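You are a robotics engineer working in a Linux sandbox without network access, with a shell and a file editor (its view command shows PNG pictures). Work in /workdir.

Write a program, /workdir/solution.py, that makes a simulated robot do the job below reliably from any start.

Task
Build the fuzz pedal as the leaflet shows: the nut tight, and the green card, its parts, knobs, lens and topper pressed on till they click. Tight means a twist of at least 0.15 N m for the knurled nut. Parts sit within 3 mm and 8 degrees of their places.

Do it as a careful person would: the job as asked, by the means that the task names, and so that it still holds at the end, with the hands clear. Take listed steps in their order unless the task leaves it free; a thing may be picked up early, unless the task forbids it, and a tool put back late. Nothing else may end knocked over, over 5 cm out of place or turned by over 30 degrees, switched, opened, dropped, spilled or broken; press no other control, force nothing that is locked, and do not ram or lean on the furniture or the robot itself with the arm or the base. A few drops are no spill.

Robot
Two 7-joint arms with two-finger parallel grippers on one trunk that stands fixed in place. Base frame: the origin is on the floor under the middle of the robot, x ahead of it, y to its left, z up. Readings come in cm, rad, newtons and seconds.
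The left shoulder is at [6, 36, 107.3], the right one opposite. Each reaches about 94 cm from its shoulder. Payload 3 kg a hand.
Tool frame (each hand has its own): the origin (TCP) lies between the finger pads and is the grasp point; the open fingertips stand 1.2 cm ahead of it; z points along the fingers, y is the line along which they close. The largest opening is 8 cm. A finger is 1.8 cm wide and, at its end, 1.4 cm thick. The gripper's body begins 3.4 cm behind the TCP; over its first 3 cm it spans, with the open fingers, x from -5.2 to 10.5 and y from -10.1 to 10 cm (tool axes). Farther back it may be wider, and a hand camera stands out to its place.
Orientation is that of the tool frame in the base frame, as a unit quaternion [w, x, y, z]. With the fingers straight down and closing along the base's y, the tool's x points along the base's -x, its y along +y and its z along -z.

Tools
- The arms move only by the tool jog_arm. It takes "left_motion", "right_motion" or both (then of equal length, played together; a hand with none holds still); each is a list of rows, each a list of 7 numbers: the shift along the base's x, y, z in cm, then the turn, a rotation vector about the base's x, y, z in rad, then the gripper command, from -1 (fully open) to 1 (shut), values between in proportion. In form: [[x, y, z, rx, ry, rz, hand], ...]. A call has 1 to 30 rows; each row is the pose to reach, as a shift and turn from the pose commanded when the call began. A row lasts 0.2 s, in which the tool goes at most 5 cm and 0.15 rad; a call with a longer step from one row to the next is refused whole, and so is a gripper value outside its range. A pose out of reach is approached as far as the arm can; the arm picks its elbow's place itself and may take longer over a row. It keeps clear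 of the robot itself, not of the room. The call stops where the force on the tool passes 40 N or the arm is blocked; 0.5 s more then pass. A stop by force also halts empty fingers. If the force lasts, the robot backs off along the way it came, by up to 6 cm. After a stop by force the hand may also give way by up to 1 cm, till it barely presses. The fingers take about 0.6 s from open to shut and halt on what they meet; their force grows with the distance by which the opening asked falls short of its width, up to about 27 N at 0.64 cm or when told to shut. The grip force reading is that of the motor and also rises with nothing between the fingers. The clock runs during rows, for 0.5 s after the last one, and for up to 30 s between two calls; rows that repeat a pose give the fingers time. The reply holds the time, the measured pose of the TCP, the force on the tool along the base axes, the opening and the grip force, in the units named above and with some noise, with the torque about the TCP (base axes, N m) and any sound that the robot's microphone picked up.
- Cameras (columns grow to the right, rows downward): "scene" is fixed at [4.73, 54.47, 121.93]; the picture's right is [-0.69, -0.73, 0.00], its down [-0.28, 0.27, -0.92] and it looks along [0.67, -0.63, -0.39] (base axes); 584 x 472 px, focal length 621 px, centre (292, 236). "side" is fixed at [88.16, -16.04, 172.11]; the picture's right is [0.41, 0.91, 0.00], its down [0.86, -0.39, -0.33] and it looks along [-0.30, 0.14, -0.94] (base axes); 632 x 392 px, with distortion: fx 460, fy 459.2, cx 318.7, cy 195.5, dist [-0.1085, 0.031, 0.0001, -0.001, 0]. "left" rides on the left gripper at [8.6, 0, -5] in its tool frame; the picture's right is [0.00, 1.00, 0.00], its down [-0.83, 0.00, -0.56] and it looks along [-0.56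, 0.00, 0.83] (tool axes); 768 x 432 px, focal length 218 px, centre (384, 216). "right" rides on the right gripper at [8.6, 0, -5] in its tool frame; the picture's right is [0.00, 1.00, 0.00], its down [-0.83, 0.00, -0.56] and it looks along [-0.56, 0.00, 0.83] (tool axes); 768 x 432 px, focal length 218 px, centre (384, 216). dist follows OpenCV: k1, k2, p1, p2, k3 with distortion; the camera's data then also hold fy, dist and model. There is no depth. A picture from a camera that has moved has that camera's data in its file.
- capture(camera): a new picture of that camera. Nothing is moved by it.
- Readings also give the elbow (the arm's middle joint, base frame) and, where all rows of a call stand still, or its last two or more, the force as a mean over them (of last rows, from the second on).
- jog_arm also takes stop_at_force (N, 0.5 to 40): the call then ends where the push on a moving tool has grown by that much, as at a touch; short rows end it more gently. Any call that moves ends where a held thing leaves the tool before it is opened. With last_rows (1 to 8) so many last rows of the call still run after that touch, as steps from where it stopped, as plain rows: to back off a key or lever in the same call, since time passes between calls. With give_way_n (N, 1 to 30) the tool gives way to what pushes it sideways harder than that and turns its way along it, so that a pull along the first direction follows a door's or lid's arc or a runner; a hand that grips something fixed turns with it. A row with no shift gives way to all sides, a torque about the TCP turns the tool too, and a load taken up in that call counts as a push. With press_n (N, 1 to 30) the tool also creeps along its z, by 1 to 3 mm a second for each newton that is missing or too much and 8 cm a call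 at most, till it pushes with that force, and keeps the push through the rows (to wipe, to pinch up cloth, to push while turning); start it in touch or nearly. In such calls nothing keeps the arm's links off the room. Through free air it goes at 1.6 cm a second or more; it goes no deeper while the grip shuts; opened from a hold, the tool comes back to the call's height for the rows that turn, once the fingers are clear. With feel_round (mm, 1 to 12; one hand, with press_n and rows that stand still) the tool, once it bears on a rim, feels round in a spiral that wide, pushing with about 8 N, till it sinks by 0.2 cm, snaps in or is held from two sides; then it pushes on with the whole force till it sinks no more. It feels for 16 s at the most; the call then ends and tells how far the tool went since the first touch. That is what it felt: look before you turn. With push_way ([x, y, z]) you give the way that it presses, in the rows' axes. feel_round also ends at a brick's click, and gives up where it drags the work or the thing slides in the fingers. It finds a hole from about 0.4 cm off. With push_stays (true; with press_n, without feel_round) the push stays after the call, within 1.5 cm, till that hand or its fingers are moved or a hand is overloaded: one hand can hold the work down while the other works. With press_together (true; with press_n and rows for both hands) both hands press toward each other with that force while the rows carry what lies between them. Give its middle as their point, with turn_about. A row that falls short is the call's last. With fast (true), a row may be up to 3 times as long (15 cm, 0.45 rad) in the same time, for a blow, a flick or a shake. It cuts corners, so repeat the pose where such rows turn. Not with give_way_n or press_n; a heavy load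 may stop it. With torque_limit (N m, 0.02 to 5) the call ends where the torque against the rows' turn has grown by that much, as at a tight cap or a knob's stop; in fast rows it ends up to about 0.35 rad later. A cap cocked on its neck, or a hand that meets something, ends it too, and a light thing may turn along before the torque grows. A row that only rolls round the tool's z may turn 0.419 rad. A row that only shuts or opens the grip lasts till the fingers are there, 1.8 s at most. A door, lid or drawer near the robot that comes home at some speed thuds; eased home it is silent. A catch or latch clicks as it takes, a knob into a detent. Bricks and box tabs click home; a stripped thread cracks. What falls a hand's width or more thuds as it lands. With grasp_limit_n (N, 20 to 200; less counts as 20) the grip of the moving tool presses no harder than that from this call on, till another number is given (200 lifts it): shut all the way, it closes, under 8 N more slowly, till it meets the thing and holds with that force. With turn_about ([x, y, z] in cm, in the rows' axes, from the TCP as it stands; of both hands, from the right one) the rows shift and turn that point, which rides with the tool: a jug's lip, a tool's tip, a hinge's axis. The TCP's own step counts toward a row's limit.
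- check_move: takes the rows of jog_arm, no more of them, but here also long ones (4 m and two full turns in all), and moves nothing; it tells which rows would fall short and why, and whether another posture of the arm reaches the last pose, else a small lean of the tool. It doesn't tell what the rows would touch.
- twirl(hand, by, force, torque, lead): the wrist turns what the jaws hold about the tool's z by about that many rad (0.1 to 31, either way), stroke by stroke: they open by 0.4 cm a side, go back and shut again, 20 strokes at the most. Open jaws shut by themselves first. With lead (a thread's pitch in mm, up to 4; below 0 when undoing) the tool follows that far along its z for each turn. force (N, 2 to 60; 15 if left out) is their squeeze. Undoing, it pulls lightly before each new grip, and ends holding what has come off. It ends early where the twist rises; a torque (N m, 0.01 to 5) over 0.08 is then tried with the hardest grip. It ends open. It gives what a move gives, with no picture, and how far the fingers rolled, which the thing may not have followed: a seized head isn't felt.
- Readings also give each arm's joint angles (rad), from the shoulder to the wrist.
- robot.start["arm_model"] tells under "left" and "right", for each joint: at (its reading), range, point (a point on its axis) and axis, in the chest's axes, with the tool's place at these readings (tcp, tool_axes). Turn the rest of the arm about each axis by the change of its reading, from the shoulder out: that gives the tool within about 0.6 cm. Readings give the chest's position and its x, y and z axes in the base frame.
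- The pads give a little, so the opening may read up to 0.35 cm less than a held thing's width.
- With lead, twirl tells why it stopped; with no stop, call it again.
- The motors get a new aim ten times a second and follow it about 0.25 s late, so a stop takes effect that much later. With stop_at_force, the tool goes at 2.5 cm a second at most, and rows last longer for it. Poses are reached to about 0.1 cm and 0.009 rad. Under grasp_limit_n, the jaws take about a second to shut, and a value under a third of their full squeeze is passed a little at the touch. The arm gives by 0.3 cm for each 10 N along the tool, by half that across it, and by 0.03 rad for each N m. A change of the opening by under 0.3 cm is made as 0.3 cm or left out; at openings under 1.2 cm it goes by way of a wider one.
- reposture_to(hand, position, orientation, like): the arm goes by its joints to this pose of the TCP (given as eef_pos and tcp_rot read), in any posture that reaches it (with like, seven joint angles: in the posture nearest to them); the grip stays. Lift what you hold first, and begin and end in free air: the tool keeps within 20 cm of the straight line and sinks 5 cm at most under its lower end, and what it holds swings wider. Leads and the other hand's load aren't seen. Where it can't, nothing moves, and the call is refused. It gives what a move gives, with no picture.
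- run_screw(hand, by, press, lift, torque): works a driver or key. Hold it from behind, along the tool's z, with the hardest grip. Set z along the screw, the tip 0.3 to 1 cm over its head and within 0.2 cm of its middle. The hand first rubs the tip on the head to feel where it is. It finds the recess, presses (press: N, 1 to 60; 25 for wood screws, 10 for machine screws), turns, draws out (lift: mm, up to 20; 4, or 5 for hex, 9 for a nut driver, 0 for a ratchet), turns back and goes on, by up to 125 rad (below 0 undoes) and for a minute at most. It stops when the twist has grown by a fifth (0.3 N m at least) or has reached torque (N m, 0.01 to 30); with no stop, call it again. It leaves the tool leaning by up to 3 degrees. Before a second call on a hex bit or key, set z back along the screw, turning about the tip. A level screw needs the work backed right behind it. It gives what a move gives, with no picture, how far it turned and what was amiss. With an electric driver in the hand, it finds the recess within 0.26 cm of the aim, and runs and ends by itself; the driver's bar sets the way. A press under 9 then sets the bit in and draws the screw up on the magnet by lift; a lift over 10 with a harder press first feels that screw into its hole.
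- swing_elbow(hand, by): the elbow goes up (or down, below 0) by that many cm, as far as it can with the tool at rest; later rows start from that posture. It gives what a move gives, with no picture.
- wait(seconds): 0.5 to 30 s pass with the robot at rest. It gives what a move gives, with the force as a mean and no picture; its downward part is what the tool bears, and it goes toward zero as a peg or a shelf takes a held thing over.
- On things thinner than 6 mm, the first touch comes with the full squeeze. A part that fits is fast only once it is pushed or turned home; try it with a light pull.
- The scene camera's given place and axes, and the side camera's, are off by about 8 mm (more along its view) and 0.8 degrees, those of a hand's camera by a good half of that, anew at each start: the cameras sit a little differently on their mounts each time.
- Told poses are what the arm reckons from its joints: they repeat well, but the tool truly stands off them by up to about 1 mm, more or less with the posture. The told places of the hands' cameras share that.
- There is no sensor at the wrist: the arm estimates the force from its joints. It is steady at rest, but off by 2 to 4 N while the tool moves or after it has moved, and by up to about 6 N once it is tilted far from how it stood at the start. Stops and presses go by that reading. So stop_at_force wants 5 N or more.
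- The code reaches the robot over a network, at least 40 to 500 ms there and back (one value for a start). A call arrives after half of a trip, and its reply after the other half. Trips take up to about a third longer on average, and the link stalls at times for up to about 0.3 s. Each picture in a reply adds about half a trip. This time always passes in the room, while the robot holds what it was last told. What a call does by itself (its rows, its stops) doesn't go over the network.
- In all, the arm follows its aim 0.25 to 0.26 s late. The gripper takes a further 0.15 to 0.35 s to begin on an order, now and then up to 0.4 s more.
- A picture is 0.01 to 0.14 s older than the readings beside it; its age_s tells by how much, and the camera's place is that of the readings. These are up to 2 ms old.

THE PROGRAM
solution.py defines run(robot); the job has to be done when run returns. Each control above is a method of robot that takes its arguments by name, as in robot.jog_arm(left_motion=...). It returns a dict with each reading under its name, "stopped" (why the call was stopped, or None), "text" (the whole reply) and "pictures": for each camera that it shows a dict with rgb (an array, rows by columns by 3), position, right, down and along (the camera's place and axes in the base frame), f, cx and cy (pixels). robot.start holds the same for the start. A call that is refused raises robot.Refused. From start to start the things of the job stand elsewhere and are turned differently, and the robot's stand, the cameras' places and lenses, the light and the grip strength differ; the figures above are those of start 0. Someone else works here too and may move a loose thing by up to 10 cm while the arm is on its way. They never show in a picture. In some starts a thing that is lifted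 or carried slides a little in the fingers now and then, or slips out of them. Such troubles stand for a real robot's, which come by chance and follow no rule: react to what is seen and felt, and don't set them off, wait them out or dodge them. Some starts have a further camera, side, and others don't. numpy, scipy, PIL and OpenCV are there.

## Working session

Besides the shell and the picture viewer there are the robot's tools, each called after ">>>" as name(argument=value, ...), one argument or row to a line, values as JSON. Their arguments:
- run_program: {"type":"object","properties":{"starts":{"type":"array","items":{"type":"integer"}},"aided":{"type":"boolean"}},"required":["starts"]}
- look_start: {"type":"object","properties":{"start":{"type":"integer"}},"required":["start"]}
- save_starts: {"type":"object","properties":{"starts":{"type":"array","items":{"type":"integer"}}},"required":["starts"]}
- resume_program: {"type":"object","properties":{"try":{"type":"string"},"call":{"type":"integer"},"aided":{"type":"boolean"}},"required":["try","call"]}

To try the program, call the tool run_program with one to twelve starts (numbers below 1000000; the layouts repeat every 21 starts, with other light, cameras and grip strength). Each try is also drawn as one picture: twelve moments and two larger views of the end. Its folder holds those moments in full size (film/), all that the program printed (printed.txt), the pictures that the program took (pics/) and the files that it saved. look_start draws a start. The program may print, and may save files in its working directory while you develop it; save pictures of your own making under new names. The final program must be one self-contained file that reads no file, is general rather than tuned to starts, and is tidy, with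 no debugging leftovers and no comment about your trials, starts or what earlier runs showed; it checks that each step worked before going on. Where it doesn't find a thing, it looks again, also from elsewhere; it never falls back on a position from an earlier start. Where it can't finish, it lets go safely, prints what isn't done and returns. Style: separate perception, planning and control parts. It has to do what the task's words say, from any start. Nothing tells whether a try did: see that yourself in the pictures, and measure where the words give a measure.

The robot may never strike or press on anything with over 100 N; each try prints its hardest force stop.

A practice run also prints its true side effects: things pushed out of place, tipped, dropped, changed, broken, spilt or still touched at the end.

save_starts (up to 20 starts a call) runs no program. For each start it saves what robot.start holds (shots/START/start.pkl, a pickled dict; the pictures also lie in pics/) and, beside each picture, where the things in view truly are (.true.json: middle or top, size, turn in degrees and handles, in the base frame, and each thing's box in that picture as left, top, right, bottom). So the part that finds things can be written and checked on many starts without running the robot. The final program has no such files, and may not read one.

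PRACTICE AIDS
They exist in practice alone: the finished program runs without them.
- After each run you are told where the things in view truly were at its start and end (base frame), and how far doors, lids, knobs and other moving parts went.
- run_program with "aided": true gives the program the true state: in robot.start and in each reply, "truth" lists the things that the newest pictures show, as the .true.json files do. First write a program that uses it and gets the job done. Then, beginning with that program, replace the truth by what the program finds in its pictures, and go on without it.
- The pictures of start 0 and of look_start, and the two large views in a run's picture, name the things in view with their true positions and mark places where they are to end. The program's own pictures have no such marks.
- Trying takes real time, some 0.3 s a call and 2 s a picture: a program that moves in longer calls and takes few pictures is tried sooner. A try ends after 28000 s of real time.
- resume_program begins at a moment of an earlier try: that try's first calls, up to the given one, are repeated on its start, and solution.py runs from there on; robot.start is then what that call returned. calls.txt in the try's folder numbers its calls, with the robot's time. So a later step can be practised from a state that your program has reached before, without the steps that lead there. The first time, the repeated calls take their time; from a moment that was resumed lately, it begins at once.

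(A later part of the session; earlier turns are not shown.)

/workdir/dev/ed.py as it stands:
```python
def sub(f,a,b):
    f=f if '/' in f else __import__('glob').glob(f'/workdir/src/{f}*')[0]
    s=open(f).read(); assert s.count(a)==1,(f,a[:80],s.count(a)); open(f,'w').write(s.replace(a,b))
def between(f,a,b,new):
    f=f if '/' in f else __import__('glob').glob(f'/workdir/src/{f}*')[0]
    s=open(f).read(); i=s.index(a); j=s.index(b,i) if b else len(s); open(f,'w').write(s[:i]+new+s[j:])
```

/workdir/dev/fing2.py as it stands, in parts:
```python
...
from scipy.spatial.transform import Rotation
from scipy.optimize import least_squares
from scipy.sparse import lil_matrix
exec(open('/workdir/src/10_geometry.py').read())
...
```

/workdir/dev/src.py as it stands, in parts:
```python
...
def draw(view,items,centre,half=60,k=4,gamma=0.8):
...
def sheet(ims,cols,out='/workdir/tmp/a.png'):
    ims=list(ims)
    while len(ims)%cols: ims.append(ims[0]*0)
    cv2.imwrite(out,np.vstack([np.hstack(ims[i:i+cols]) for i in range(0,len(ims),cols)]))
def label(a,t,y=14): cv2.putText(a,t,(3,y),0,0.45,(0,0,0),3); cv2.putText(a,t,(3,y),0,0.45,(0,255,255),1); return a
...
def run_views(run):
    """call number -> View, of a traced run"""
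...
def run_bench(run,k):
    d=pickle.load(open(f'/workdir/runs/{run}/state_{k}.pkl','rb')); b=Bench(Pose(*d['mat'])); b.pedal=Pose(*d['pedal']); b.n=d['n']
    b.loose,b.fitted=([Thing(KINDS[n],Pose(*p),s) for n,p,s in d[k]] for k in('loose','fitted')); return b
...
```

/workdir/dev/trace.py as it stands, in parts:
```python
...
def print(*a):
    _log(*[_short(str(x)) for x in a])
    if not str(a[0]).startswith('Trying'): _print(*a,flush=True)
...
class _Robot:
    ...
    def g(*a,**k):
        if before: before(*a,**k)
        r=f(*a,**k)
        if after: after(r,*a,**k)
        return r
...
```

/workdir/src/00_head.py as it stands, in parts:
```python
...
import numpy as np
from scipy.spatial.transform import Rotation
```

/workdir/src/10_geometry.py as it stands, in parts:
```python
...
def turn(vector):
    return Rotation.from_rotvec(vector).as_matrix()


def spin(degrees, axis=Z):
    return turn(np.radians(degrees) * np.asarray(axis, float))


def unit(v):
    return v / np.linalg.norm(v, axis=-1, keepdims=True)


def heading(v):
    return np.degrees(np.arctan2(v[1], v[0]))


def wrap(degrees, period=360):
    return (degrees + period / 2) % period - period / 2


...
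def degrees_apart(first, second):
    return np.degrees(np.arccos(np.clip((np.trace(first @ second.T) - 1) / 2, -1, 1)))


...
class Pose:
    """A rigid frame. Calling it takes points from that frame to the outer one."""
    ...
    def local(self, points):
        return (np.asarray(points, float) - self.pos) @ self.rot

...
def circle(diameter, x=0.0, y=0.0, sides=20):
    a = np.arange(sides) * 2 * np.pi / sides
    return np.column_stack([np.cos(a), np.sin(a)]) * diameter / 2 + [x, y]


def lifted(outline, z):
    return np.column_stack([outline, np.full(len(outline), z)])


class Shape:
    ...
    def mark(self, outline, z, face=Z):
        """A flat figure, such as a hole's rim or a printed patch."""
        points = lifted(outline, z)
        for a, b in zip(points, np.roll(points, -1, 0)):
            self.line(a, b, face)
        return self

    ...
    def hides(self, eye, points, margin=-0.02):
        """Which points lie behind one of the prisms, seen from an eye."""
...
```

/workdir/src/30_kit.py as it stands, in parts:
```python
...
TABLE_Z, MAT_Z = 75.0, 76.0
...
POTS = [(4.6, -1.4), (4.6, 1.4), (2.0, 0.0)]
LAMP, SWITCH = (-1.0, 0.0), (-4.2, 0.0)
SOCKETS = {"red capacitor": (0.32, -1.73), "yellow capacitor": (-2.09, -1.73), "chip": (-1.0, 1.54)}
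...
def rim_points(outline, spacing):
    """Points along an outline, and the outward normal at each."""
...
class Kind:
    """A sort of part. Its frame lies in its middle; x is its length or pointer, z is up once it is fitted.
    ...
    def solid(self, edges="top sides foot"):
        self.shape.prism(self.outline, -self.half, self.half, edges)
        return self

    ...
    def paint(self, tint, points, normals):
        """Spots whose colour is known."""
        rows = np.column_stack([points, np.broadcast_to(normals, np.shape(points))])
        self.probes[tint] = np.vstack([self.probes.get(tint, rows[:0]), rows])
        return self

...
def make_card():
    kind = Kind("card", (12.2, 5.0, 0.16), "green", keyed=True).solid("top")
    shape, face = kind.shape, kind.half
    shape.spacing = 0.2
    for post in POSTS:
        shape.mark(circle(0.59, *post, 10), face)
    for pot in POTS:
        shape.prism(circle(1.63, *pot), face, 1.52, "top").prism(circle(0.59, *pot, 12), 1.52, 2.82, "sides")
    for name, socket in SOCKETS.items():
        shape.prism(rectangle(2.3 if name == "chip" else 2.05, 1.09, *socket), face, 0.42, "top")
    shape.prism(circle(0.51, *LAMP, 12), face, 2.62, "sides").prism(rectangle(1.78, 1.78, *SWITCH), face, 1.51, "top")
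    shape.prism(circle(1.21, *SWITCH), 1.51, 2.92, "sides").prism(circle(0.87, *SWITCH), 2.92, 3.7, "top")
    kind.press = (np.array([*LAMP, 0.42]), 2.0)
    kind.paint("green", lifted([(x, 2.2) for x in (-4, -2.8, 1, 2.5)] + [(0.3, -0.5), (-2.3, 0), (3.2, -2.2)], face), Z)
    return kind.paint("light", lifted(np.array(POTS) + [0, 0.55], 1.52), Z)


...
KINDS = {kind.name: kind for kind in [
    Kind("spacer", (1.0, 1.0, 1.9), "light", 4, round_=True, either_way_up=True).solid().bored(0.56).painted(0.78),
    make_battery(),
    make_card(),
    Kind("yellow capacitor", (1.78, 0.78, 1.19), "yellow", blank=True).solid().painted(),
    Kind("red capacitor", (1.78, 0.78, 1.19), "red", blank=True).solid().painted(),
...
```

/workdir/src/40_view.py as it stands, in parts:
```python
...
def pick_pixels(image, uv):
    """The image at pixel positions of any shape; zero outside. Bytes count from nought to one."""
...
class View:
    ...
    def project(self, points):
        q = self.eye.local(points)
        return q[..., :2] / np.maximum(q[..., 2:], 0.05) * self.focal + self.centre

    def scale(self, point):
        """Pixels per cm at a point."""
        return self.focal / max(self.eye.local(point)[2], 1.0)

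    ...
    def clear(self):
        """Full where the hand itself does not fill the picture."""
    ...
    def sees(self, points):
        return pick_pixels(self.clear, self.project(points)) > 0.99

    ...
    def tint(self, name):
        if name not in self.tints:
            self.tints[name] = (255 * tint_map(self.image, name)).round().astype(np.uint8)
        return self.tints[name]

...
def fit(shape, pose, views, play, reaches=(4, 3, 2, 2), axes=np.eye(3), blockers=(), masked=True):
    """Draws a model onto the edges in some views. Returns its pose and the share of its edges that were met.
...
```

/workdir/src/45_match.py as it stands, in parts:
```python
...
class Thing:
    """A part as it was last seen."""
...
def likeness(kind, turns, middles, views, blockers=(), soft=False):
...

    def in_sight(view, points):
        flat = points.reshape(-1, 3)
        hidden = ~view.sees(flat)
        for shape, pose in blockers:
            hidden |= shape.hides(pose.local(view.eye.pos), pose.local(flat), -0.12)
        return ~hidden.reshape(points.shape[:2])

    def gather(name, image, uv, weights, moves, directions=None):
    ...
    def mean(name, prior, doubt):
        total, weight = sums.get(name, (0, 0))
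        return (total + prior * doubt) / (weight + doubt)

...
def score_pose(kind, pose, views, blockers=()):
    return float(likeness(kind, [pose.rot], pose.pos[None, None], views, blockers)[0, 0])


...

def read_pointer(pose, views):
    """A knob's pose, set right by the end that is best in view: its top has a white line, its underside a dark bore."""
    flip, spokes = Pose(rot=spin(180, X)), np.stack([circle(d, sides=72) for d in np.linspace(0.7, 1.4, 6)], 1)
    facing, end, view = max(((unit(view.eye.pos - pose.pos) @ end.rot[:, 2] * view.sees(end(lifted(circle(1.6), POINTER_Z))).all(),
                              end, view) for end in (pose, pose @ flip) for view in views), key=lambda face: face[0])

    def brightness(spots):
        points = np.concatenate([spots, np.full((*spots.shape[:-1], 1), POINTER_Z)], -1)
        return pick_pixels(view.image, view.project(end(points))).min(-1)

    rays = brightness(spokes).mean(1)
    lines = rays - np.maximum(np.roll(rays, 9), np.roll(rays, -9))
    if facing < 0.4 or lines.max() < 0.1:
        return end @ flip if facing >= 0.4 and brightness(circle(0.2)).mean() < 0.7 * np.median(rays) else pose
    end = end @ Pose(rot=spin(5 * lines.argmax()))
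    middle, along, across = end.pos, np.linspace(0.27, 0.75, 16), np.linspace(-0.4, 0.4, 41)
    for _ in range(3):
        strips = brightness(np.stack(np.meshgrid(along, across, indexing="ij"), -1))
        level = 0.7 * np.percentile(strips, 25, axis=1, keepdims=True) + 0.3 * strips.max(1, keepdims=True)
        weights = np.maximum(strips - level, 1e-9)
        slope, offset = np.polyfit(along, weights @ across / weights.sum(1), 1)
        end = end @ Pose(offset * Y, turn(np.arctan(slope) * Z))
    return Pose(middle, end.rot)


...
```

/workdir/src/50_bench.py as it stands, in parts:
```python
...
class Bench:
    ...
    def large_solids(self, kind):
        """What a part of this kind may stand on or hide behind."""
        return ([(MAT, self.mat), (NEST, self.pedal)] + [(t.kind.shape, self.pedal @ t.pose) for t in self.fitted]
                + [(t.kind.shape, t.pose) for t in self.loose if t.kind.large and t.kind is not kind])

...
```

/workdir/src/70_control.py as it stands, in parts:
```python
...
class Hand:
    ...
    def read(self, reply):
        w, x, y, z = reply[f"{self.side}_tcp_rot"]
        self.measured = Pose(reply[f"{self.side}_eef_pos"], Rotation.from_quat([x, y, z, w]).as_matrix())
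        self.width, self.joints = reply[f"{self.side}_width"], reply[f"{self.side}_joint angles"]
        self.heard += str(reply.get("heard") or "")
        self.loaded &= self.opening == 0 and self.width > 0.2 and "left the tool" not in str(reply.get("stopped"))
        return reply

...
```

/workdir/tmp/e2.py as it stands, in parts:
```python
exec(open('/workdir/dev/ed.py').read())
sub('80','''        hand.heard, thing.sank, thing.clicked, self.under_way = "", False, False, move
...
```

View /workdir/tmp/a.png

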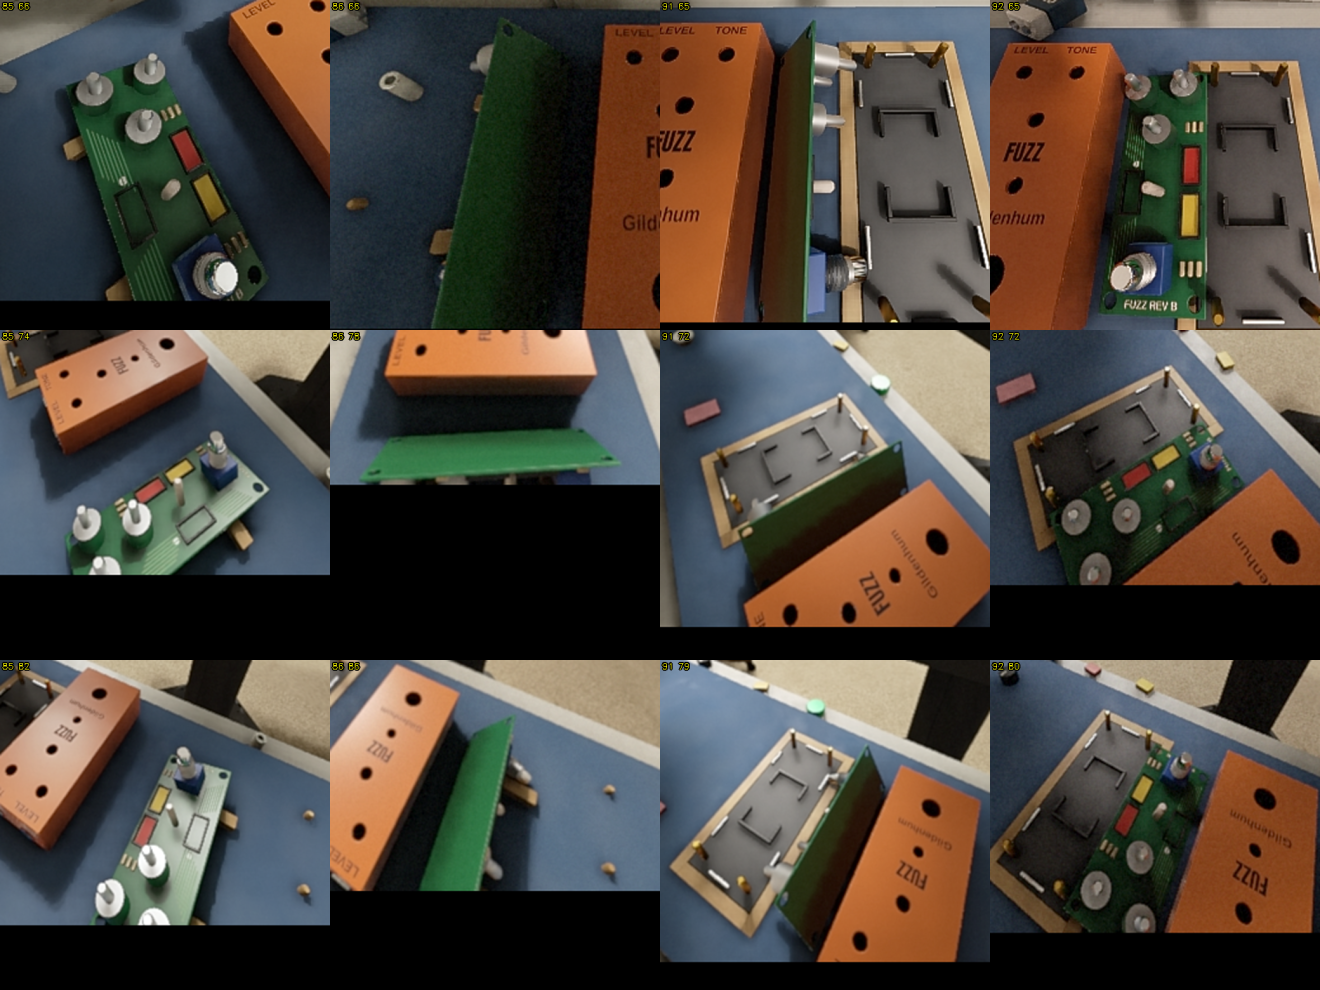

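>>> run_program(
  starts=[93,94,95,96,97,98,99,100],
  aided=true,
)

```text
start 93: the program ran to its end; ended at 517 s after 239 calls; force stops 0; side effects: none; picture: runs/032_start93/film.png
truly, at the start (base frame, cm): pedal battery middle [75.1, 18.5, 76.8], turned -46.0 degrees; board spacer middle [75.3, 13.4, 75.9], turned -81.0 degrees; board spacer middle [65.9, 27.1, 75.9], turned -120.0 degrees; board spacer middle [65.0, 19.9, 76.9], turned -180.0 degrees; board spacer middle [60.4, 31.3, 75.9], turned -131.0 degrees; pedal cover middle [58.7, 1.4, 77.8], turned 95.0 degrees; switch washer middle [70.0, -28.5, 77.0], turned -90.0 degrees; pedal circuit card middle [64.2, 12.2, 78.8], turned -90.0 degrees; chip middle [53.9, -7.2, 76.4], turned 169.0 degrees; film capacitor middle [76.3, -31.4, 75.6], turned 12.0 degrees; film capacitor middle [58.4, -15.5, 76.6], turned -90.0 degrees; knurled nut middle [66.8, -34.6, 76.4], turned 129.0 degrees; pedal knob middle [54.3, -34.2, 76.7], turned -2.0 degrees; pedal knob middle [64.2, -22.0, 76.7], turned -90.0 degrees; pedal knob middle [53.8, -17.5, 76.7], turned -179.0 degrees; lamp lens middle [72.6, -32.0, 76.5], turned 179.0 degrees
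truly, at the end (base frame, cm): pedal battery middle [75.1, 18.5, 76.8], turned -46.0 degrees; board spacer middle [69.9, -5.0, 77.2], turned -82.0 degrees; board spacer middle [58.6, -9.0, 77.2], turned -90.0 degrees; board spacer middle [69.8, -9.0, 77.2], turned -180.0 degrees; board spacer middle [58.6, -5.1, 77.2], turned -132.0 degrees; pedal cover middle [60.6, -1.2, 78.0], turned 94.0 degrees; switch washer middle [70.0, -28.5, 77.0], turned -90.0 degrees; pedal circuit card middle [64.2, -7.0, 80.1], turned -90.0 degrees; chip middle [53.9, -7.2, 76.4], turned 169.0 degrees; film capacitor middle [76.3, -31.4, 75.6], turned 12.0 degrees; film capacitor middle [58.4, -15.5, 76.6], turned -90.0 degrees; knurled nut middle [66.8, -34.6, 76.4], turned 129.0 degrees; pedal knob middle [54.3, -34.2, 76.7], turned -2.0 degrees; pedal knob middle [64.2, -22.0, 76.7], turned -90.0 degrees; pedal knob middle [53.8, -17.5, 76.7], turned -179.0 degrees; lamp lens middle [72.6, -32.0, 76.5], turned 179.0 degrees
Stopped: looked. Not done: cover.

start 94: the program ran to its end; ended at 482 s after 235 calls; force stops 0; side effects: none; picture: runs/032_start94/film.png
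truly, at the start (base frame, cm): pedal battery middle [68.9, 32.8, 75.9], turned 14.0 degrees; board spacer middle [79.0, 29.1, 75.9], turned -77.0 degrees; board spacer middle [64.3, 29.6, 75.9], turned -163.0 degrees; board spacer middle [72.0, 16.9, 76.9], turned 57.0 degrees; board spacer middle [84.6, 17.2, 76.9], turned 83.0 degrees; pedal cover middle [74.2, 3.8, 77.8], turned -90.0 degrees; switch washer middle [80.0, -28.5, 77.0], turned -90.0 degrees; pedal circuit card middle [74.2, 12.2, 78.8], turned -90.0 degrees; chip middle [84.6, -24.0, 76.4], turned -9.0 degrees; film capacitor middle [76.2, -36.4, 76.4], turned 99.0 degrees; film capacitor middle [63.0, -14.9, 75.7], turned 178.0 degrees; knurled nut middle [82.7, -37.7, 76.4], turned -23.0 degrees; pedal knob middle [61.4, -7.7, 75.9], turned -93.0 degrees; pedal knob middle [70.2, -32.0, 76.7], turned 53.0 degrees; pedal knob middle [61.7, -34.3, 75.9], turned -105.0 degrees; lamp lens middle [62.5, -24.7, 75.5], turned 86.0 degrees
truly, at the end (base frame, cm): pedal battery middle [68.9, 32.8, 75.9], turned 14.0 degrees; board spacer middle [68.7, -9.0, 77.2], turned -77.0 degrees; board spacer middle [68.6, -5.0, 77.2], turned -163.0 degrees; board spacer middle [79.8, -9.0, 77.2], turned 102.0 degrees; board spacer middle [79.8, -5.0, 77.2], turned 82.0 degrees; pedal cover middle [74.3, 0.1, 77.8], turned -90.0 degrees; switch washer middle [80.0, -28.5, 77.0], turned -90.0 degrees; pedal circuit card middle [74.2, -7.0, 80.1], turned -90.0 degrees; chip middle [84.6, -24.0, 76.4], turned -9.0 degrees; film capacitor middle [76.2, -36.4, 76.4], turned 99.0 degrees; film capacitor middle [63.0, -14.9, 75.7], turned 178.0 degrees; knurled nut middle [82.7, -37.7, 76.4], turned -23.0 degrees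; pedal knob middle [61.4, -7.7, 75.9], turned -93.0 degrees; pedal knob middle [70.2, -32.0, 76.7], turned 53.0 degrees; pedal knob middle [61.7, -34.3, 75.9], turned -105.0 degrees; lamp lens middle [62.5, -24.7, 75.5], turned 86.0 degrees
Stopped: looked. Not done: cover.

start 95: the program ran to its end; ended at 394 s after 223 calls; force stops 0; side effects: none; picture: runs/032_start95/film.png
truly, at the start (base frame, cm): pedal battery middle [56.0, 28.1, 76.9], turned -17.0 degrees; board spacer middle [61.3, 32.4, 75.9], turned 119.0 degrees; board spacer middle [44.2, 19.3, 76.9], turned -149.0 degrees; board spacer middle [61.2, 21.6, 76.9], turned 64.0 degrees; board spacer middle [52.3, 36.1, 75.9], turned 30.0 degrees; pedal cover middle [54.2, 8.8, 77.8], turned -90.0 degrees; switch washer middle [60.0, -23.5, 77.0], turned -90.0 degrees; pedal circuit card middle [54.2, 17.2, 78.8], turned -90.0 degrees; chip middle [55.9, -26.7, 76.4], turned 77.0 degrees; film capacitor middle [42.5, -24.4, 75.4], turned 46.0 degrees; film capacitor middle [46.8, -32.3, 76.4], turned -96.0 degrees; knurled nut middle [62.3, -33.1, 76.4], turned 1.0 degrees; pedal knob middle [64.3, -26.1, 76.7], turned 104.0 degrees; pedal knob middle [54.2, -17.0, 76.7], turned -90.0 degrees; pedal knob middle [57.7, -33.7, 76.7], turned -62.0 degrees; lamp lens middle [51.3, -30.8, 76.5], turned 12.0 degrees
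truly, at the end (base frame, cm): pedal battery middle [56.0, 28.1, 76.9], turned -17.0 degrees; board spacer middle [48.6, -4.1, 77.2], turned 123.0 degrees; board spacer middle [59.8, -4.1, 77.2], turned -153.0 degrees; board spacer middle [59.9, -0.1, 77.2], turned 33.0 degrees; board spacer middle [48.6, 0.0, 77.2], turned 29.0 degrees; pedal cover middle [54.2, 4.2, 78.0], turned -90.0 degrees; switch washer middle [60.0, -23.5, 77.0], turned -90.0 degrees; pedal circuit card middle [54.2, -2.0, 80.1], turned -90.0 degrees; chip middle [55.9, -26.7, 76.4], turned 77.0 degrees; film capacitor middle [42.5, -24.4, 75.4], turned 46.0 degrees; film capacitor middle [46.8, -32.3, 76.4], turned -96.0 degrees; knurled nut middle [62.3, -33.1, 76.4], turned 1.0 degrees; pedal knob middle [64.3, -26.1, 76.7], turned 104.0 degrees; pedal knob middle [54.2, -17.0, 76.7], turned -90.0 degrees; pedal knob middle [57.7, -33.7, 76.7], turned -62.0 degrees; lamp lens middle [51.3, -30.8, 76.5], turned 12.0 degrees
Stopped: looked. Not done: cover.

start 96: the program ran to its end; ended at 506 s after 268 calls; force stops 0; side effects: none; picture: runs/032_start96/film.png
truly, at the start (base frame, cm): pedal battery middle [59.9, 44.7, 75.9], turned 23.0 degrees; board spacer middle [59.3, 26.8, 76.9], turned 146.0 degrees; board spacer middle [68.5, 37.5, 76.9], turned -74.0 degrees; board spacer middle [72.0, 32.2, 76.9], turned 170.0 degrees; board spacer middle [82.2, 28.7, 75.9], turned 55.0 degrees; pedal cover middle [69.2, 18.8, 77.8], turned -90.0 degrees; switch washer middle [75.0, -13.5, 77.0], turned -90.0 degrees; pedal circuit card middle [69.2, 27.2, 78.8], turned -90.0 degrees; chip middle [59.0, -1.9, 76.4], turned -48.0 degrees; film capacitor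 middle [81.5, -5.8, 75.9], turned 18.0 degrees; film capacitor middle [59.4, -9.4, 76.4], turned -1.0 degrees; knurled nut middle [71.9, -19.6, 76.4], turned -149.0 degrees; pedal knob middle [62.8, -23.4, 76.7], turned -115.0 degrees; pedal knob middle [63.8, -19.4, 76.7], turned 80.0 degrees; pedal knob middle [63.4, -7.0, 76.7], turned -90.0 degrees; lamp lens middle [57.5, 6.3, 75.5], turned -83.0 degrees
truly, at the end (base frame, cm): pedal battery middle [59.9, 44.7, 75.9], turned 23.0 degrees; board spacer middle [74.8, 6.0, 77.2], turned 145.0 degrees; board spacer middle [63.7, 10.0, 77.2], turned -30.0 degrees; board spacer middle [74.9, 9.9, 77.2], turned -176.0 degrees; board spacer middle [63.6, 6.0, 77.2], turned -111.0 degrees; pedal cover middle [69.0, 14.1, 79.0], turned -80.0 degrees; switch washer middle [75.0, -13.5, 77.0], turned -90.0 degrees; pedal circuit card middle [69.2, 8.0, 80.1], turned -90.0 degrees; chip middle [59.0, -1.9, 76.4], turned -48.0 degrees; film capacitor middle [81.5, -5.8, 75.9], turned 18.0 degrees; film capacitor middle [59.4, -9.4, 76.4], turned -1.0 degrees; knurled nut middle [71.9, -19.6, 76.4], turned -149.0 degrees; pedal knob middle [62.8, -23.4, 76.7], turned -115.0 degrees; pedal knob middle [63.8, -19.4, 76.7], turned 80.0 degrees; pedal knob middle [63.4, -7.0, 76.7], turned -90.0 degrees; lamp lens middle [57.5, 6.3, 75.5], turned -83.0 degrees
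Stopped: looked. Not done: cover.

start 97: the program ran to its end; ended at 446 s after 224 calls; force stops 0; side effects: none; picture: runs/032_start97/film.png
truly, at the start (base frame, cm): pedal battery middle [65.6, 27.7, 76.3], turned 76.0 degrees; board spacer middle [70.3, 16.9, 76.9], turned 28.0 degrees; board spacer middle [82.7, 22.9, 75.9], turned 24.0 degrees; board spacer middle [71.0, 26.9, 75.9], turned -111.0 degrees; board spacer middle [76.8, 25.4, 76.9], turned -10.0 degrees; pedal cover middle [69.2, 3.8, 77.8], turned -90.0 degrees; switch washer middle [75.0, -28.5, 77.0], turned -90.0 degrees; pedal circuit card middle [69.2, 12.2, 78.8], turned -90.0 degrees; chip middle [66.4, -32.3, 76.4], turned 46.0 degrees; film capacitor middle [79.0, -34.3, 76.4], turned -78.0 degrees; film capacitor middle [56.6, -9.8, 75.6], turned 128.0 degrees; knurled nut middle [72.8, -39.1, 76.4], turned 176.0 degrees; pedal knob middle [67.6, -37.7, 76.7], turned -98.0 degrees; pedal knob middle [57.8, -31.8, 75.9], turned -92.0 degrees; pedal knob middle [61.1, -37.6, 76.7], turned -45.0 degrees; lamp lens middle [57.8, -27.0, 75.5], turned -5.0 degrees
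truly, at the end (base frame, cm): pedal battery middle [65.6, 27.8, 76.3], turned 76.0 degrees; board spacer middle [74.8, -9.0, 77.2], turned 43.0 degrees; board spacer middle [63.6, -5.0, 77.2], turned -112.0 degrees; board spacer middle [63.6, -9.0, 77.2], turned -10.0 degrees; pedal cover middle [69.4, -2.8, 79.5], turned -100.0 degrees; switch washer middle [75.0, -28.5, 77.0], turned -90.0 degrees; pedal circuit card middle [69.2, -7.0, 80.1], turned -90.0 degrees; chip middle [66.4, -32.3, 76.4], turned 46.0 degrees; film capacitor middle [79.0, -34.3, 76.4], turned -78.0 degrees; film capacitor middle [56.6, -9.8, 75.6], turned 128.0 degrees; knurled nut middle [72.8, -39.1, 76.4], turned 176.0 degrees; pedal knob middle [67.6, -37.7, 76.7], turned -98.0 degrees; pedal knob middle [57.8, -31.8, 75.9], turned -92.0 degrees; pedal knob middle [61.1, -37.6, 76.7], turned -45.0 degrees; lamp lens middle [57.8, -27.0, 75.5], turned -5.0 degrees; switch topper middle [63.4, -28.5, 76.5], turned -90.0 degrees
Stopped: looked. Not done: cover.

start 98: the program ran to its end; ended at 434 s after 231 calls; force stops 0; side effects: none; picture: runs/032_start98/film.png
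truly, at the start (base frame, cm): pedal battery middle [52.7, 34.5, 75.9], turned -135.0 degrees; board spacer middle [63.0, 23.0, 75.9], turned -171.0 degrees; board spacer middle [58.4, 21.3, 76.9], turned 161.0 degrees; board spacer middle [40.9, 31.9, 75.9], turned -157.0 degrees; board spacer middle [58.3, 12.8, 76.9], turned 25.0 degrees; pedal cover middle [49.2, 8.8, 77.8], turned -90.0 degrees; switch washer middle [55.0, -23.5, 77.0], turned -90.0 degrees; pedal circuit card middle [49.2, 17.2, 78.8], turned -90.0 degrees; chip middle [55.4, -10.5, 77.0], turned -90.0 degrees; film capacitor middle [54.2, -32.4, 76.4], turned -26.0 degrees; film capacitor middle [38.1, -12.3, 76.0], turned 165.0 degrees; knurled nut middle [49.2, -32.4, 76.4], turned 124.0 degrees; pedal knob middle [55.0, -17.0, 76.7], turned -90.0 degrees; pedal knob middle [37.5, -25.6, 75.7], turned 179.0 degrees; pedal knob middle [37.4, -21.4, 75.7], turned -6.0 degrees; lamp lens middle [36.9, -29.8, 75.6], turned 76.0 degrees
truly, at the end (base frame, cm): pedal battery middle [52.7, 34.5, 75.9], turned -135.0 degrees; board spacer middle [43.6, -4.0, 77.2], turned -170.0 degrees; board spacer middle [54.8, -0.1, 77.2], turned 163.0 degrees; board spacer middle [43.6, 0.0, 77.2], turned -156.0 degrees; board spacer middle [54.8, -4.1, 77.2], turned 26.0 degrees; pedal cover middle [50.3, 8.7, 77.8], turned 82.0 degrees; switch washer middle [55.0, -23.5, 77.0], turned -90.0 degrees; pedal circuit card middle [49.2, -2.0, 80.1], turned -90.0 degrees; chip middle [55.4, -10.5, 77.0], turned -90.0 degrees; film capacitor middle [54.2, -32.4, 76.4], turned -27.0 degrees; film capacitor middle [38.1, -12.3, 76.0], turned 166.0 degrees; knurled nut middle [49.2, -32.4, 76.4], turned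 124.0 degrees; pedal knob middle [55.0, -17.0, 76.7], turned -90.0 degrees; pedal knob middle [37.5, -25.6, 75.7], turned 179.0 degrees; pedal knob middle [37.4, -21.4, 75.7], turned -6.0 degrees; lamp lens middle [36.9, -29.8, 75.6], turned 76.0 degrees
Stopped: looked. Not done: cover.

start 99: the program ran to its end; ended at 414 s after 230 calls; force stops 0; side effects: none; picture: runs/032_start99/film.png
truly, at the start (base frame, cm): pedal battery middle [44.0, 11.7, 76.9], turned -99.0 degrees; board spacer middle [53.6, 17.9, 76.9], turned 20.0 degrees; board spacer middle [66.6, 20.1, 75.9], turned 68.0 degrees; board spacer middle [54.7, 32.7, 75.9], turned -57.0 degrees; board spacer middle [62.0, 25.0, 76.9], turned 154.0 degrees; pedal cover middle [54.2, 3.8, 77.8], turned -90.0 degrees; switch washer middle [60.0, -28.5, 77.0], turned -90.0 degrees; pedal circuit card middle [54.2, 12.2, 78.8], turned -90.0 degrees; chip middle [67.5, -24.0, 75.4], turned -168.0 degrees; film capacitor middle [56.8, -35.4, 76.4], turned 98.0 degrees; film capacitor middle [42.6, -27.3, 75.4], turned -33.0 degrees; knurled nut middle [42.7, -20.1, 75.9], turned -33.0 degrees; pedal knob middle [50.8, -30.7, 76.7], turned 173.0 degrees; pedal knob middle [64.3, -7.4, 76.7], turned 85.0 degrees; pedal knob middle [63.3, -38.3, 76.7], turned -71.0 degrees; lamp lens middle [42.4, -35.6, 75.5], turned -76.0 degrees
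truly, at the end (base frame, cm): pedal battery middle [44.0, 11.7, 76.9], turned -99.0 degrees; board spacer middle [59.8, -9.0, 77.2], turned 23.0 degrees; board spacer middle [59.8, -5.1, 77.2], turned 68.0 degrees; board spacer middle [48.6, -5.1, 77.3], turned -66.0 degrees; board spacer middle [48.6, -9.0, 77.2], turned 149.0 degrees; pedal cover middle [54.1, -5.3, 80.4], turned -92.0 degrees; switch washer middle [60.0, -28.5, 77.0], turned -90.0 degrees; pedal circuit card middle [54.2, -7.0, 80.1], turned -90.0 degrees; chip middle [67.5, -24.0, 75.4], turned -168.0 degrees; film capacitor middle [56.8, -35.4, 76.4], turned 98.0 degrees; film capacitor middle [42.6, -27.3, 75.4], turned -33.0 degrees; knurled nut middle [42.7, -20.1, 75.9], turned -33.0 degrees; pedal knob middle [50.8, -30.7, 76.7], turned 173.0 degrees; pedal knob middle [64.3, -7.4, 76.7], turned 84.0 degrees; pedal knob middle [63.3, -38.3, 76.7], turned -71.0 degrees; lamp lens middle [42.4, -35.6, 75.5], turned -76.0 degrees
Stopped: looked. Not done: cover.

start 100: the program ran to its end; ended at 558 s after 275 calls; force stops 0; side effects: none; picture: runs/032_start100/film.png
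truly, at the start (base frame, cm): pedal battery middle [51.3, 44.9, 75.9], turned 172.0 degrees; board spacer middle [59.3, 32.6, 76.9], turned -119.0 degrees; board spacer middle [61.4, 35.2, 75.9], turned 173.0 degrees; board spacer middle [58.7, 28.3, 76.9], turned -68.0 degrees; board spacer middle [62.0, 39.4, 75.5], turned 95.0 degrees; pedal cover middle [43.0, 18.8, 77.8], turned -94.0 degrees; switch washer middle [55.0, -13.5, 77.0], turned -90.0 degrees; pedal circuit card middle [49.2, 27.2, 78.8], turned -90.0 degrees; chip middle [58.8, 8.6, 76.4], turned -107.0 degrees; film capacitor middle [49.4, -0.5, 76.6], turned -90.0 degrees; film capacitor middle [37.8, 6.5, 75.4], turned -176.0 degrees; knurled nut middle [52.6, -18.1, 76.4], turned 71.0 degrees; pedal knob middle [42.7, -21.9, 76.7], turned 15.0 degrees; pedal knob middle [50.1, -24.4, 76.7], turned -100.0 degrees; pedal knob middle [36.5, -10.3, 75.9], turned 92.0 degrees; lamp lens middle [38.0, -16.7, 75.5], turned -94.0 degrees
truly, at the end (base frame, cm): pedal battery middle [51.3, 44.9, 75.9], turned 172.0 degrees; board spacer middle [54.8, 10.0, 77.2], turned -125.0 degrees; board spacer middle [43.6, 6.1, 77.2], turned 179.0 degrees; board spacer middle [54.8, 6.0, 77.2], turned -57.0 degrees; board spacer middle [43.6, 10.0, 77.2], turned -17.0 degrees; pedal cover middle [48.6, 9.3, 80.2], turned -95.0 degrees; switch washer middle [55.0, -13.5, 77.0], turned -90.0 degrees; pedal circuit card middle [49.2, 8.0, 80.1], turned -90.0 degrees; chip middle [58.8, 8.6, 76.4], turned -107.0 degrees; film capacitor middle [49.4, -0.5, 76.6], turned -90.0 degrees; film capacitor middle [37.8, 6.5, 75.4], turned -176.0 degrees; knurled nut middle [52.6, -18.1, 76.4], turned 71.0 degrees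; pedal knob middle [42.7, -21.9, 76.7], turned 15.0 degrees; pedal knob middle [50.1, -24.4, 76.7], turned -100.0 degrees; pedal knob middle [36.5, -10.3, 75.9], turned 92.0 degrees; lamp lens middle [38.0, -16.7, 75.5], turned -94.0 degrees
Stopped: looked. Not done: cover.
```

```bash
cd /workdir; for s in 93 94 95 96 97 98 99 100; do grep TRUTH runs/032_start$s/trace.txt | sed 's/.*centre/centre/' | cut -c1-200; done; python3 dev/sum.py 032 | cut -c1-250
cat > tmp/v1.py <<'EOF'
exec(open('/workdir/dev/src.py').read())
ims=[]
for s in (93,95,96,97,99,100):
    V=run_views(f'032_start{s}')
    for n in V.list[-2:]:
        v=V[n]; t=[t for t in V[V.list[-1]].truth if 'cover' in t['name']][0]
        ims.append(label(draw(v,[],t['centre'],half=120,k=2),f'{s} {n}'))
ims=[cv2.resize(a,(310,310),interpolation=cv2.INTER_AREA) for a in ims]
sheet(ims,4)
EOF
python3 tmp/v1.py
```

```text
centre': [60.6, -1.2, 78.0], 'size': [5.8, 13.0, 3.7], 'yaw': 94.0, 'tilt': 3, 'foot_top_z': [76.0, 80.0]}]
centre': [74.3, 0.1, 77.8], 'size': [5.8, 13.0, 3.7], 'yaw': -90.0, 'tilt': 0, 'foot_top_z': [76.0, 79.7]}]
centre': [54.2, 4.2, 78.0], 'size': [5.8, 13.0, 3.7], 'yaw': -90.0, 'tilt': 3, 'foot_top_z': [76.0, 80.0]}]
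centre': [69.0, 14.1, 79.0], 'size': [5.8, 13.0, 3.7], 'yaw': -80.0, 'tilt': 30, 'foot_top_z': [76.0, 82.1]}]
centre': [69.4, -2.8, 79.5], 'size': [5.8, 13.0, 3.7], 'yaw': -100.0, 'tilt': 49, 'foot_top_z': [76.0, 83.0]}]
centre': [50.3, 8.7, 77.8], 'size': [5.8, 13.0, 3.7], 'yaw': 82.0, 'tilt': 180, 'foot_top_z': [76.0, 79.7]}]
centre': [54.1, -5.3, 80.4], 'size': [5.8, 13.0, 3.7], 'yaw': -92.0, 'tilt': 43, 'foot_top_z': [76.8, 84.1]}]
centre': [48.6, 9.3, 80.2], 'size': [5.8, 13.0, 3.7], 'yaw': -95.0, 'tilt': 29, 'foot_top_z': [76.3, 84.1]}]
start93 FAIL cpu65 t517 mem297 n239 | survey[]:missing [] low ['spacer (11.10,20.37,-0.02) s0.18'] | 5cover@194[F]:dropped on purpose.; **Stopped: looked. Not done: cover.
start94 FAIL cpu96 t482 mem293 n235 | 5cover@189[F]:dropped on purpose.; **Stopped: looked. Not done: cover.
start95 FAIL cpu55 t394 mem295 n223 | 4card@151[F]:feel | 5cover@180[F]:dropped on purpose.; **Stopped: looked. Not done: cover.
start96 FAIL cpu67 t506 mem303 n268 | survey[]:missing ['red capacitor'] low [] | 2spacer@98[mmF]:held thing left tool; NOT | 5cover@225[F]:dropped on purpose.; **Stopped: looked. Not done: cover.
start97 FAIL cpu55 t445 mem294 n224 | 5cover@180[F]:dropped on purpose.; **Stopped: looked. Not done: cover.
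start98 FAIL cpu55 t434 mem300 n231 | 5cover@188[F]:dropped on purpose.; **Stopped: looked. Not done: cover.
start99 FAIL cpu55 t414 mem292 n230 | 5cover@187[F]:dropped on purpose.; **Stopped: looked. Not done: cover.
start100 FAIL cpu66 t558 mem297 n275 | 5cover@233[F]:dropped on purpose.; **Stopped: looked. Not done: cover.
```

View /workdir/tmp/a.png

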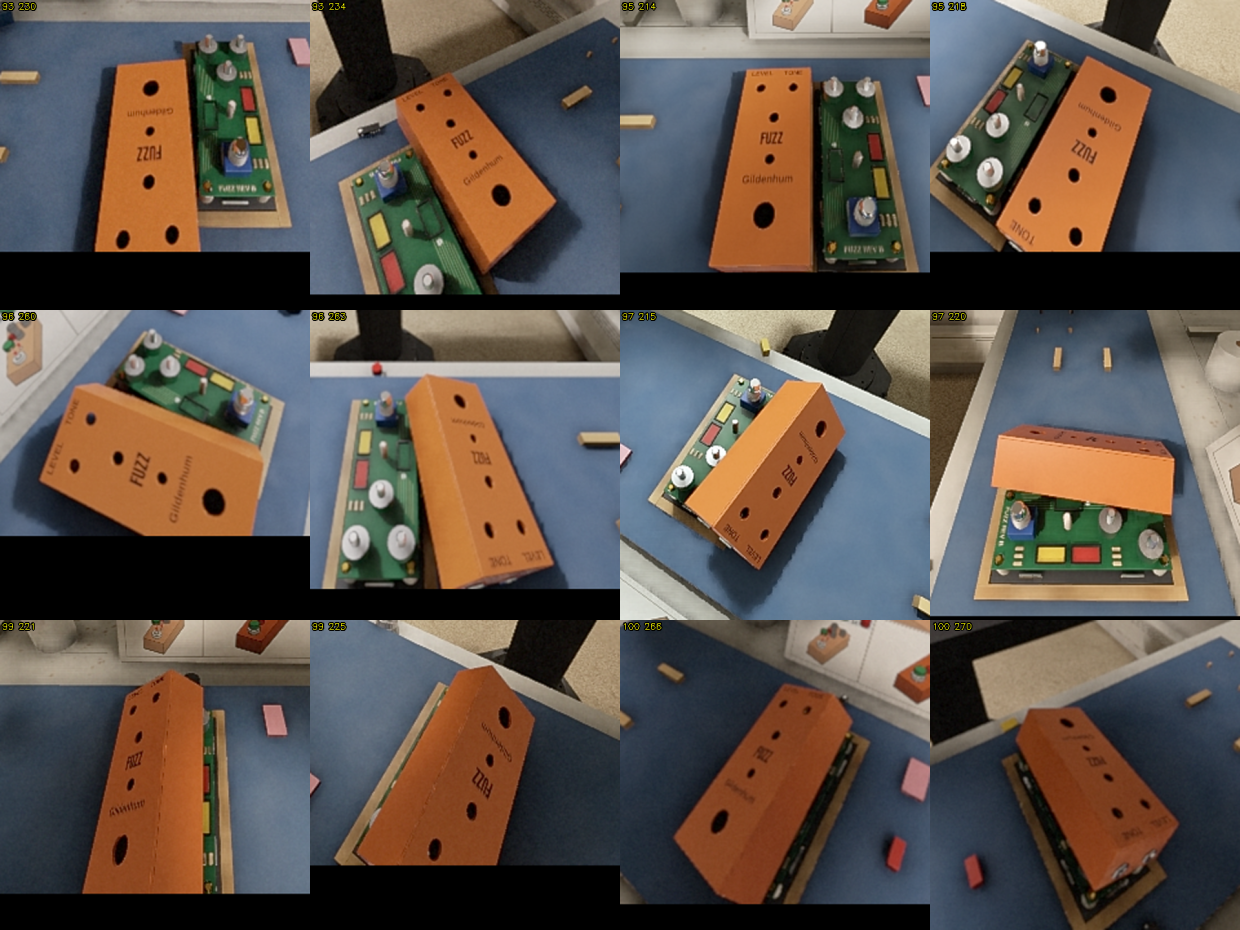

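```bash
cd /workdir; grep -h -E " see (card|cover)" runs/030*/trace.txt | awk '{printf "%s %s %s; ",$3,$7,$8}'; echo; cat > tmp/e3.py <<'EOF'
exec(open('/workdir/dev/ed.py').read())
sub('00','from scipy.spatial','from scipy.optimize import least_squares\nfrom scipy.spatial')
sub('45','''def read_pointer(''','''def colour_patch(kind, near, view):
    """The outline of a large part's colour round a point, if a view shows it; and each pixel's distance from that patch."""
    region = np.zeros_like(view.clear)
    disc = lifted(circle(26, *near[:2]), MAT_Z + 2)
    disc[:, 0] = np.minimum(disc[:, 0], near[0] + 9)
    cv2.fillConvexPoly(region, cv2.convexHull(view.project(disc).clip(-5000, 5000).astype(np.int32)), 255)
    coloured = cv2.morphologyEx((view.tint(kind.tint) > 128) * (region & view.clear), cv2.MORPH_OPEN, np.ones((3, 3), np.uint8))
    pieces = cv2.findContours(coloured, cv2.RETR_EXTERNAL, cv2.CHAIN_APPROX_NONE)[0]
    largest = max(map(cv2.contourArea, pieces), default=0)
    if largest < 400:
        return None
    outline = np.vstack([piece[:, 0] for piece in pieces if cv2.contourArea(piece) > 0.25 * largest])
    distance = cv2.distanceTransform(cv2.fillConvexPoly(view.clear.copy(), cv2.convexHull(outline), 0), cv2.DIST_L2, 5)
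    return view, outline[::1 + len(outline) // 80].astype(float), distance


def match_outline(kind, near, views, blockers):
    """The poses, at any attitude, in which the body of a large part covers its colour in the views."""
    patches = [patch for view in views if (patch := colour_patch(kind, near, view))]
    if len(patches) < 2:
        return []
    corners = kind.shape.corners[0]
    rim = np.vstack([lifted(rim_points(kind.outline, 3.0)[0], z) for z in (-kind.half, kind.half)])

    def posed(values):
        return Pose(values[:3], turn(values[3] * Z) @ turn(values[4] * Y) @ turn(values[5] * X))

    def gaps(values):
        pose, parts = posed(values), []
        for view, outline, distance in patches:
            hull = cv2.convexHull(view.project(pose(corners)).astype(np.float32))[:, 0]
            normals = unit((np.roll(hull, -1, 0) - hull)[:, ::-1] * [1, -1] + 1e-9)
            parts += [np.maximum(((outline[:, None] - hull) * normals).sum(2).max(1), 0), pick_pixels(distance, view.project(pose(rim)))]
        return np.concatenate(parts)

    def slopes(values):
        return np.column_stack([(gaps(values + step) - gaps(values - step)) / (2 * step.max()) for step in np.diag([0.1] * 3 + [0.02] * 3)])

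    spots = np.vstack([view.on_level(outline, MAT_Z + 2.5) for view, outline, _ in patches])
    yaw = np.radians(heading(np.linalg.eigh(np.cov(spots[:, :2].T))[1][:, 1]))
    results = sorted((least_squares(gaps, [*spots.mean(0), yaw, 0, roll], slopes, loss="soft_l1", f_scale=3, max_nfev=30,
                                    x_scale=[5, 5, 5, 1, 1, 1]) for roll in np.radians(range(0, 180, 30))), key=lambda result: result.cost)
    starts = []
    for pose in (posed(result.x) for result in results if result.cost < 2 * results[0].cost):
        if all(abs(pose.rot[:, 2] @ other.rot[:, 2]) < 0.99 for other in starts):
            starts.append(pose)
    poses = [fit(kind.shape, start @ Pose(rot=flip), views, (0.5, 0.5, 0.5, 5, 5, 5), (9, 6, 4, 3, 2, 2), blockers=blockers)[0]
             for start in starts[:2] for flip in (np.eye(3), spin(180, X), spin(180, Y), spin(180))]
    return [Thing(kind, pose, score_pose(kind, pose, views, blockers) - 0.04) for pose in poses]


def read_pointer(''')
sub('40','''    def scale(self, point):''','''    def on_level(self, uv, z):
        """Where the rays through some pixels meet a level plane."""
        rays = lifted((uv - self.centre) / self.focal, 1.0) @ self.eye.rot.T
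        return self.eye.pos + rays * (z - self.eye.pos[2]) / np.minimum(rays[:, 2:], -0.1)

    def scale(self, point):''')
sub('45','''    def in_sight(view, points):
        flat = points.reshape(-1, 3)
        hidden = ~view.sees(flat)
''','''    def in_sight(view, points):
        flat = points.reshape(-1, 3)
        hidden = ~view.sees(flat)
        if len(kind.shape.planes) > 1:
            own = [Pose(anchor[0], rot) for anchor, rot in zip(anchors, turns)]
            hidden |= np.concatenate([kind.shape.hides(pose.local(view.eye.pos), pose.local(row)) for pose, row in zip(own, points)])
''')
sub('30','''    return kind.paint("light", lifted(np.array(POTS) + [0, 0.55], 1.52), Z)''','''    kind.paint("green", lifted([*POTS, SWITCH, *SOCKETS.values()], -face), -Z)
    return kind.paint("light", lifted(np.array(POTS) + [0, 0.55], 1.52), Z)''')
sub('30','kind = Kind("card", (12.2, 5.0, 0.16), "green", keyed=True).solid("top")','kind = Kind("card", (12.2, 5.0, 0.16), "green", keyed=True).solid("top")\n    kind.shape.mark(kind.outline, -kind.half, -Z)')
sub('30','''        shape.mark(circle(0.59, *post, 10), face)
''','''        shape.mark(circle(0.59, *post, 10), face).mark(circle(0.59, *post, 10), -face, -Z)
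''')
EOF
python3 tmp/e3.py; cat > dev/t_large.py <<'EOF'
exec(open('/workdir/dev/src.py').read())
ims=[]
for run,name in [(f'031_start{s}','card') for s in range(85,93)]+[(f'032_start{s}','cover') for s in range(93,101)]:
    V=run_views(run); B=run_bench(run,'drop'); k=KINDS[name]; th=[t for t in B.loose if t.kind is k][0]
    T=[t for t in V[V.list[-1]].truth if name in t['name']][0]; line=f"{run} t{T['tilt']} y{wrap(T['yaw']+90):.0f}"
    for m in (2,3,5):
        vs=[V[n] for n in V.list[-5:][:m]]; t0=time.time(); F=sorted(match_outline(k,th.pose.pos,vs,B.large_solids(k)),key=lambda t:-t.score)
        if not F: line+=' | none'; continue
        f=F[0]; c=f.pose([0,0,1.81 if name=='card' else 0]); o=[g.score for g in F if degrees_apart(g.pose.rot,f.pose.rot)>20]
        line+=f" | d{np.linalg.norm(c-T['centre']):.1f} t{f.pose.tilt:.0f} y{f.pose.yaw:.0f} s{f.score:.2f}/{max(o):.2f} {time.time()-t0:.0f}s"
    print(line,flush=True)
EOF
python3 dev/t_large.py
```

```text
card s0.63 v1; card s0.82 v2; cover s1.12 v1; cover s0.69 v2; card s0.55 v1; card s0.71 v2; cover s1.01 v1; cover s0.48 v2; card s0.57 v1; card s0.73 v2; cover s1.03 v1; cover s0.69 v2; card s0.68 v1; card s0.67 v2; cover s1.21 v1; cover s0.73 v2; card s0.56 v1; card s0.73 v2; cover s1.05 v1; cover s0.73 v2; card s0.61 v1; card s0.80 v2; cover s1.13 v1; cover s0.72 v2; card s0.64 v1; card s0.70 v2; cover s1.00 v1; cover s0.55 v2; card s0.65 v1; card s0.86 v2; cover s1.21 v1; cover s0.85 v2; 
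031_start85 t20 y0 | d0.1 t20 y-0 s0.71/0.03 0s | d4.7 t158 y176 s0.10/-0.02 1s | d1.0 t20 y-3 s0.08/-0.09 1s
031_start86 t117 y-172 | d0.1 t117 y3 s0.32/0.21 0s | d0.1 t118 y3 s0.32/0.24 0s | d0.1 t118 y3 s0.39/0.29 1s
031_start87 t0 y1 | d5.2 t166 y-176 s0.01/-0.10 0s | d1.1 t17 y1 s0.09/-0.06 0s | d4.3 t169 y-179 s0.44/0.27 1s
031_start88 t0 y2 | d1.1 t7 y4 s0.13/-0.29 0s | d0.8 t15 y3 s0.24/0.02 0s | d4.0 t169 y-178 s0.37/0.27 1s
031_start89 t0 y1 | d4.2 t165 y-179 s0.24/0.17 0s | d4.2 t168 y-179 s0.24/0.21 0s | d3.9 t173 y-179 s0.42/0.28 1s
031_start90 t0 y1 | d0.5 t5 y0 s0.25/0.06 1s | d1.0 t11 y-4 s0.05/0.01 0s | d3.7 t180 y-179 s0.18/0.16 1s
031_start91 t118 y175 | d8.6 t62 y56 s-0.24/-0.34 1s | d3.7 t147 y-141 s-0.39/-0.40 1s | d4.0 t35 y-144 s-0.37/-0.38 1s
031_start92 t9 y0 | d0.2 t10 y0 s0.25/-0.00 0s | d0.2 t10 y0 s0.33/0.07 1s | d0.1 t11 y1 s0.36/-0.02 1s
032_start93 t3 y-176 | d0.1 t177 y4 s0.85/0.85 0s | d0.7 t169 y-176 s0.26/0.26 1s | d0.0 t3 y-176 s0.78/0.68 1s
032_start94 t0 y0 | d0.1 t0 y-0 s0.86/0.86 0s | d0.2 t180 y-0 s0.86/0.86 1s | d0.2 t180 y180 s0.87/0.87 1s
032_start95 t3 y0 | d0.1 t3 y-0 s1.22/1.04 0s | d0.1 t3 y-0 s1.22/1.07 0s | d0.1 t3 y-0 s1.16/1.07 1s
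032_start96 t30 y10 | d0.1 t149 y10 s0.80/0.80 0s | d0.1 t150 y-170 s0.81/0.81 0s | d0.1 t149 y-170 s0.82/0.82 1s
032_start97 t49 y-10 | d0.0 t130 y171 s0.97/0.97 0s | d0.0 t131 y171 s0.96/0.96 0s | d0.0 t130 y-9 s0.86/0.86 1s
032_start98 t180 y172 | none | d0.7 t136 y-5 s-0.03/-0.03 1s | d1.5 t66 y169 s-0.09/-0.09 1s
032_start99 t43 y-2 | d0.1 t138 y0 s0.77/0.77 0s | d0.1 t138 y0 s0.81/0.81 0s | d0.1 t137 y0 s0.78/0.78 1s
032_start100 t29 y-5 | d0.1 t150 y-0 s0.74/0.74 0s | d0.1 t151 y-0 s0.68/0.68 0s | d0.1 t151 y-0 s0.67/0.67 1s
```

```bash
cd /workdir; cat > tmp/v2.py <<'EOF'
exec(open('/workdir/dev/src.py').read())
ims=[]
for run,name in [(f'031_start{s}','card') for s in sys.argv[1:]]:
    V=run_views(run); B=run_bench(run,'drop'); k=KINDS[name]; th=[t for t in B.loose if t.kind is k][0]
    for n in V.list[-5:][:4]:
        v=V[n]; a=v.raw[...,::-1].copy(); p=colour_patch(k,th.pose.pos,v)
        a[v.tint('green')>128]//=2; a[...,1][v.tint('green')>128]+=120
        if p:
            for q in p[1]: cv2.circle(a,tuple(q.astype(int).tolist()),2,(255,0,255),-1)
        ims.append(cv2.resize(a[::-1,::-1][60:,130:-130],(320,234),interpolation=cv2.INTER_AREA))
sheet(ims,4)
EOF
python3 tmp/v2.py 85 87 91
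```

```text
(no output)
```

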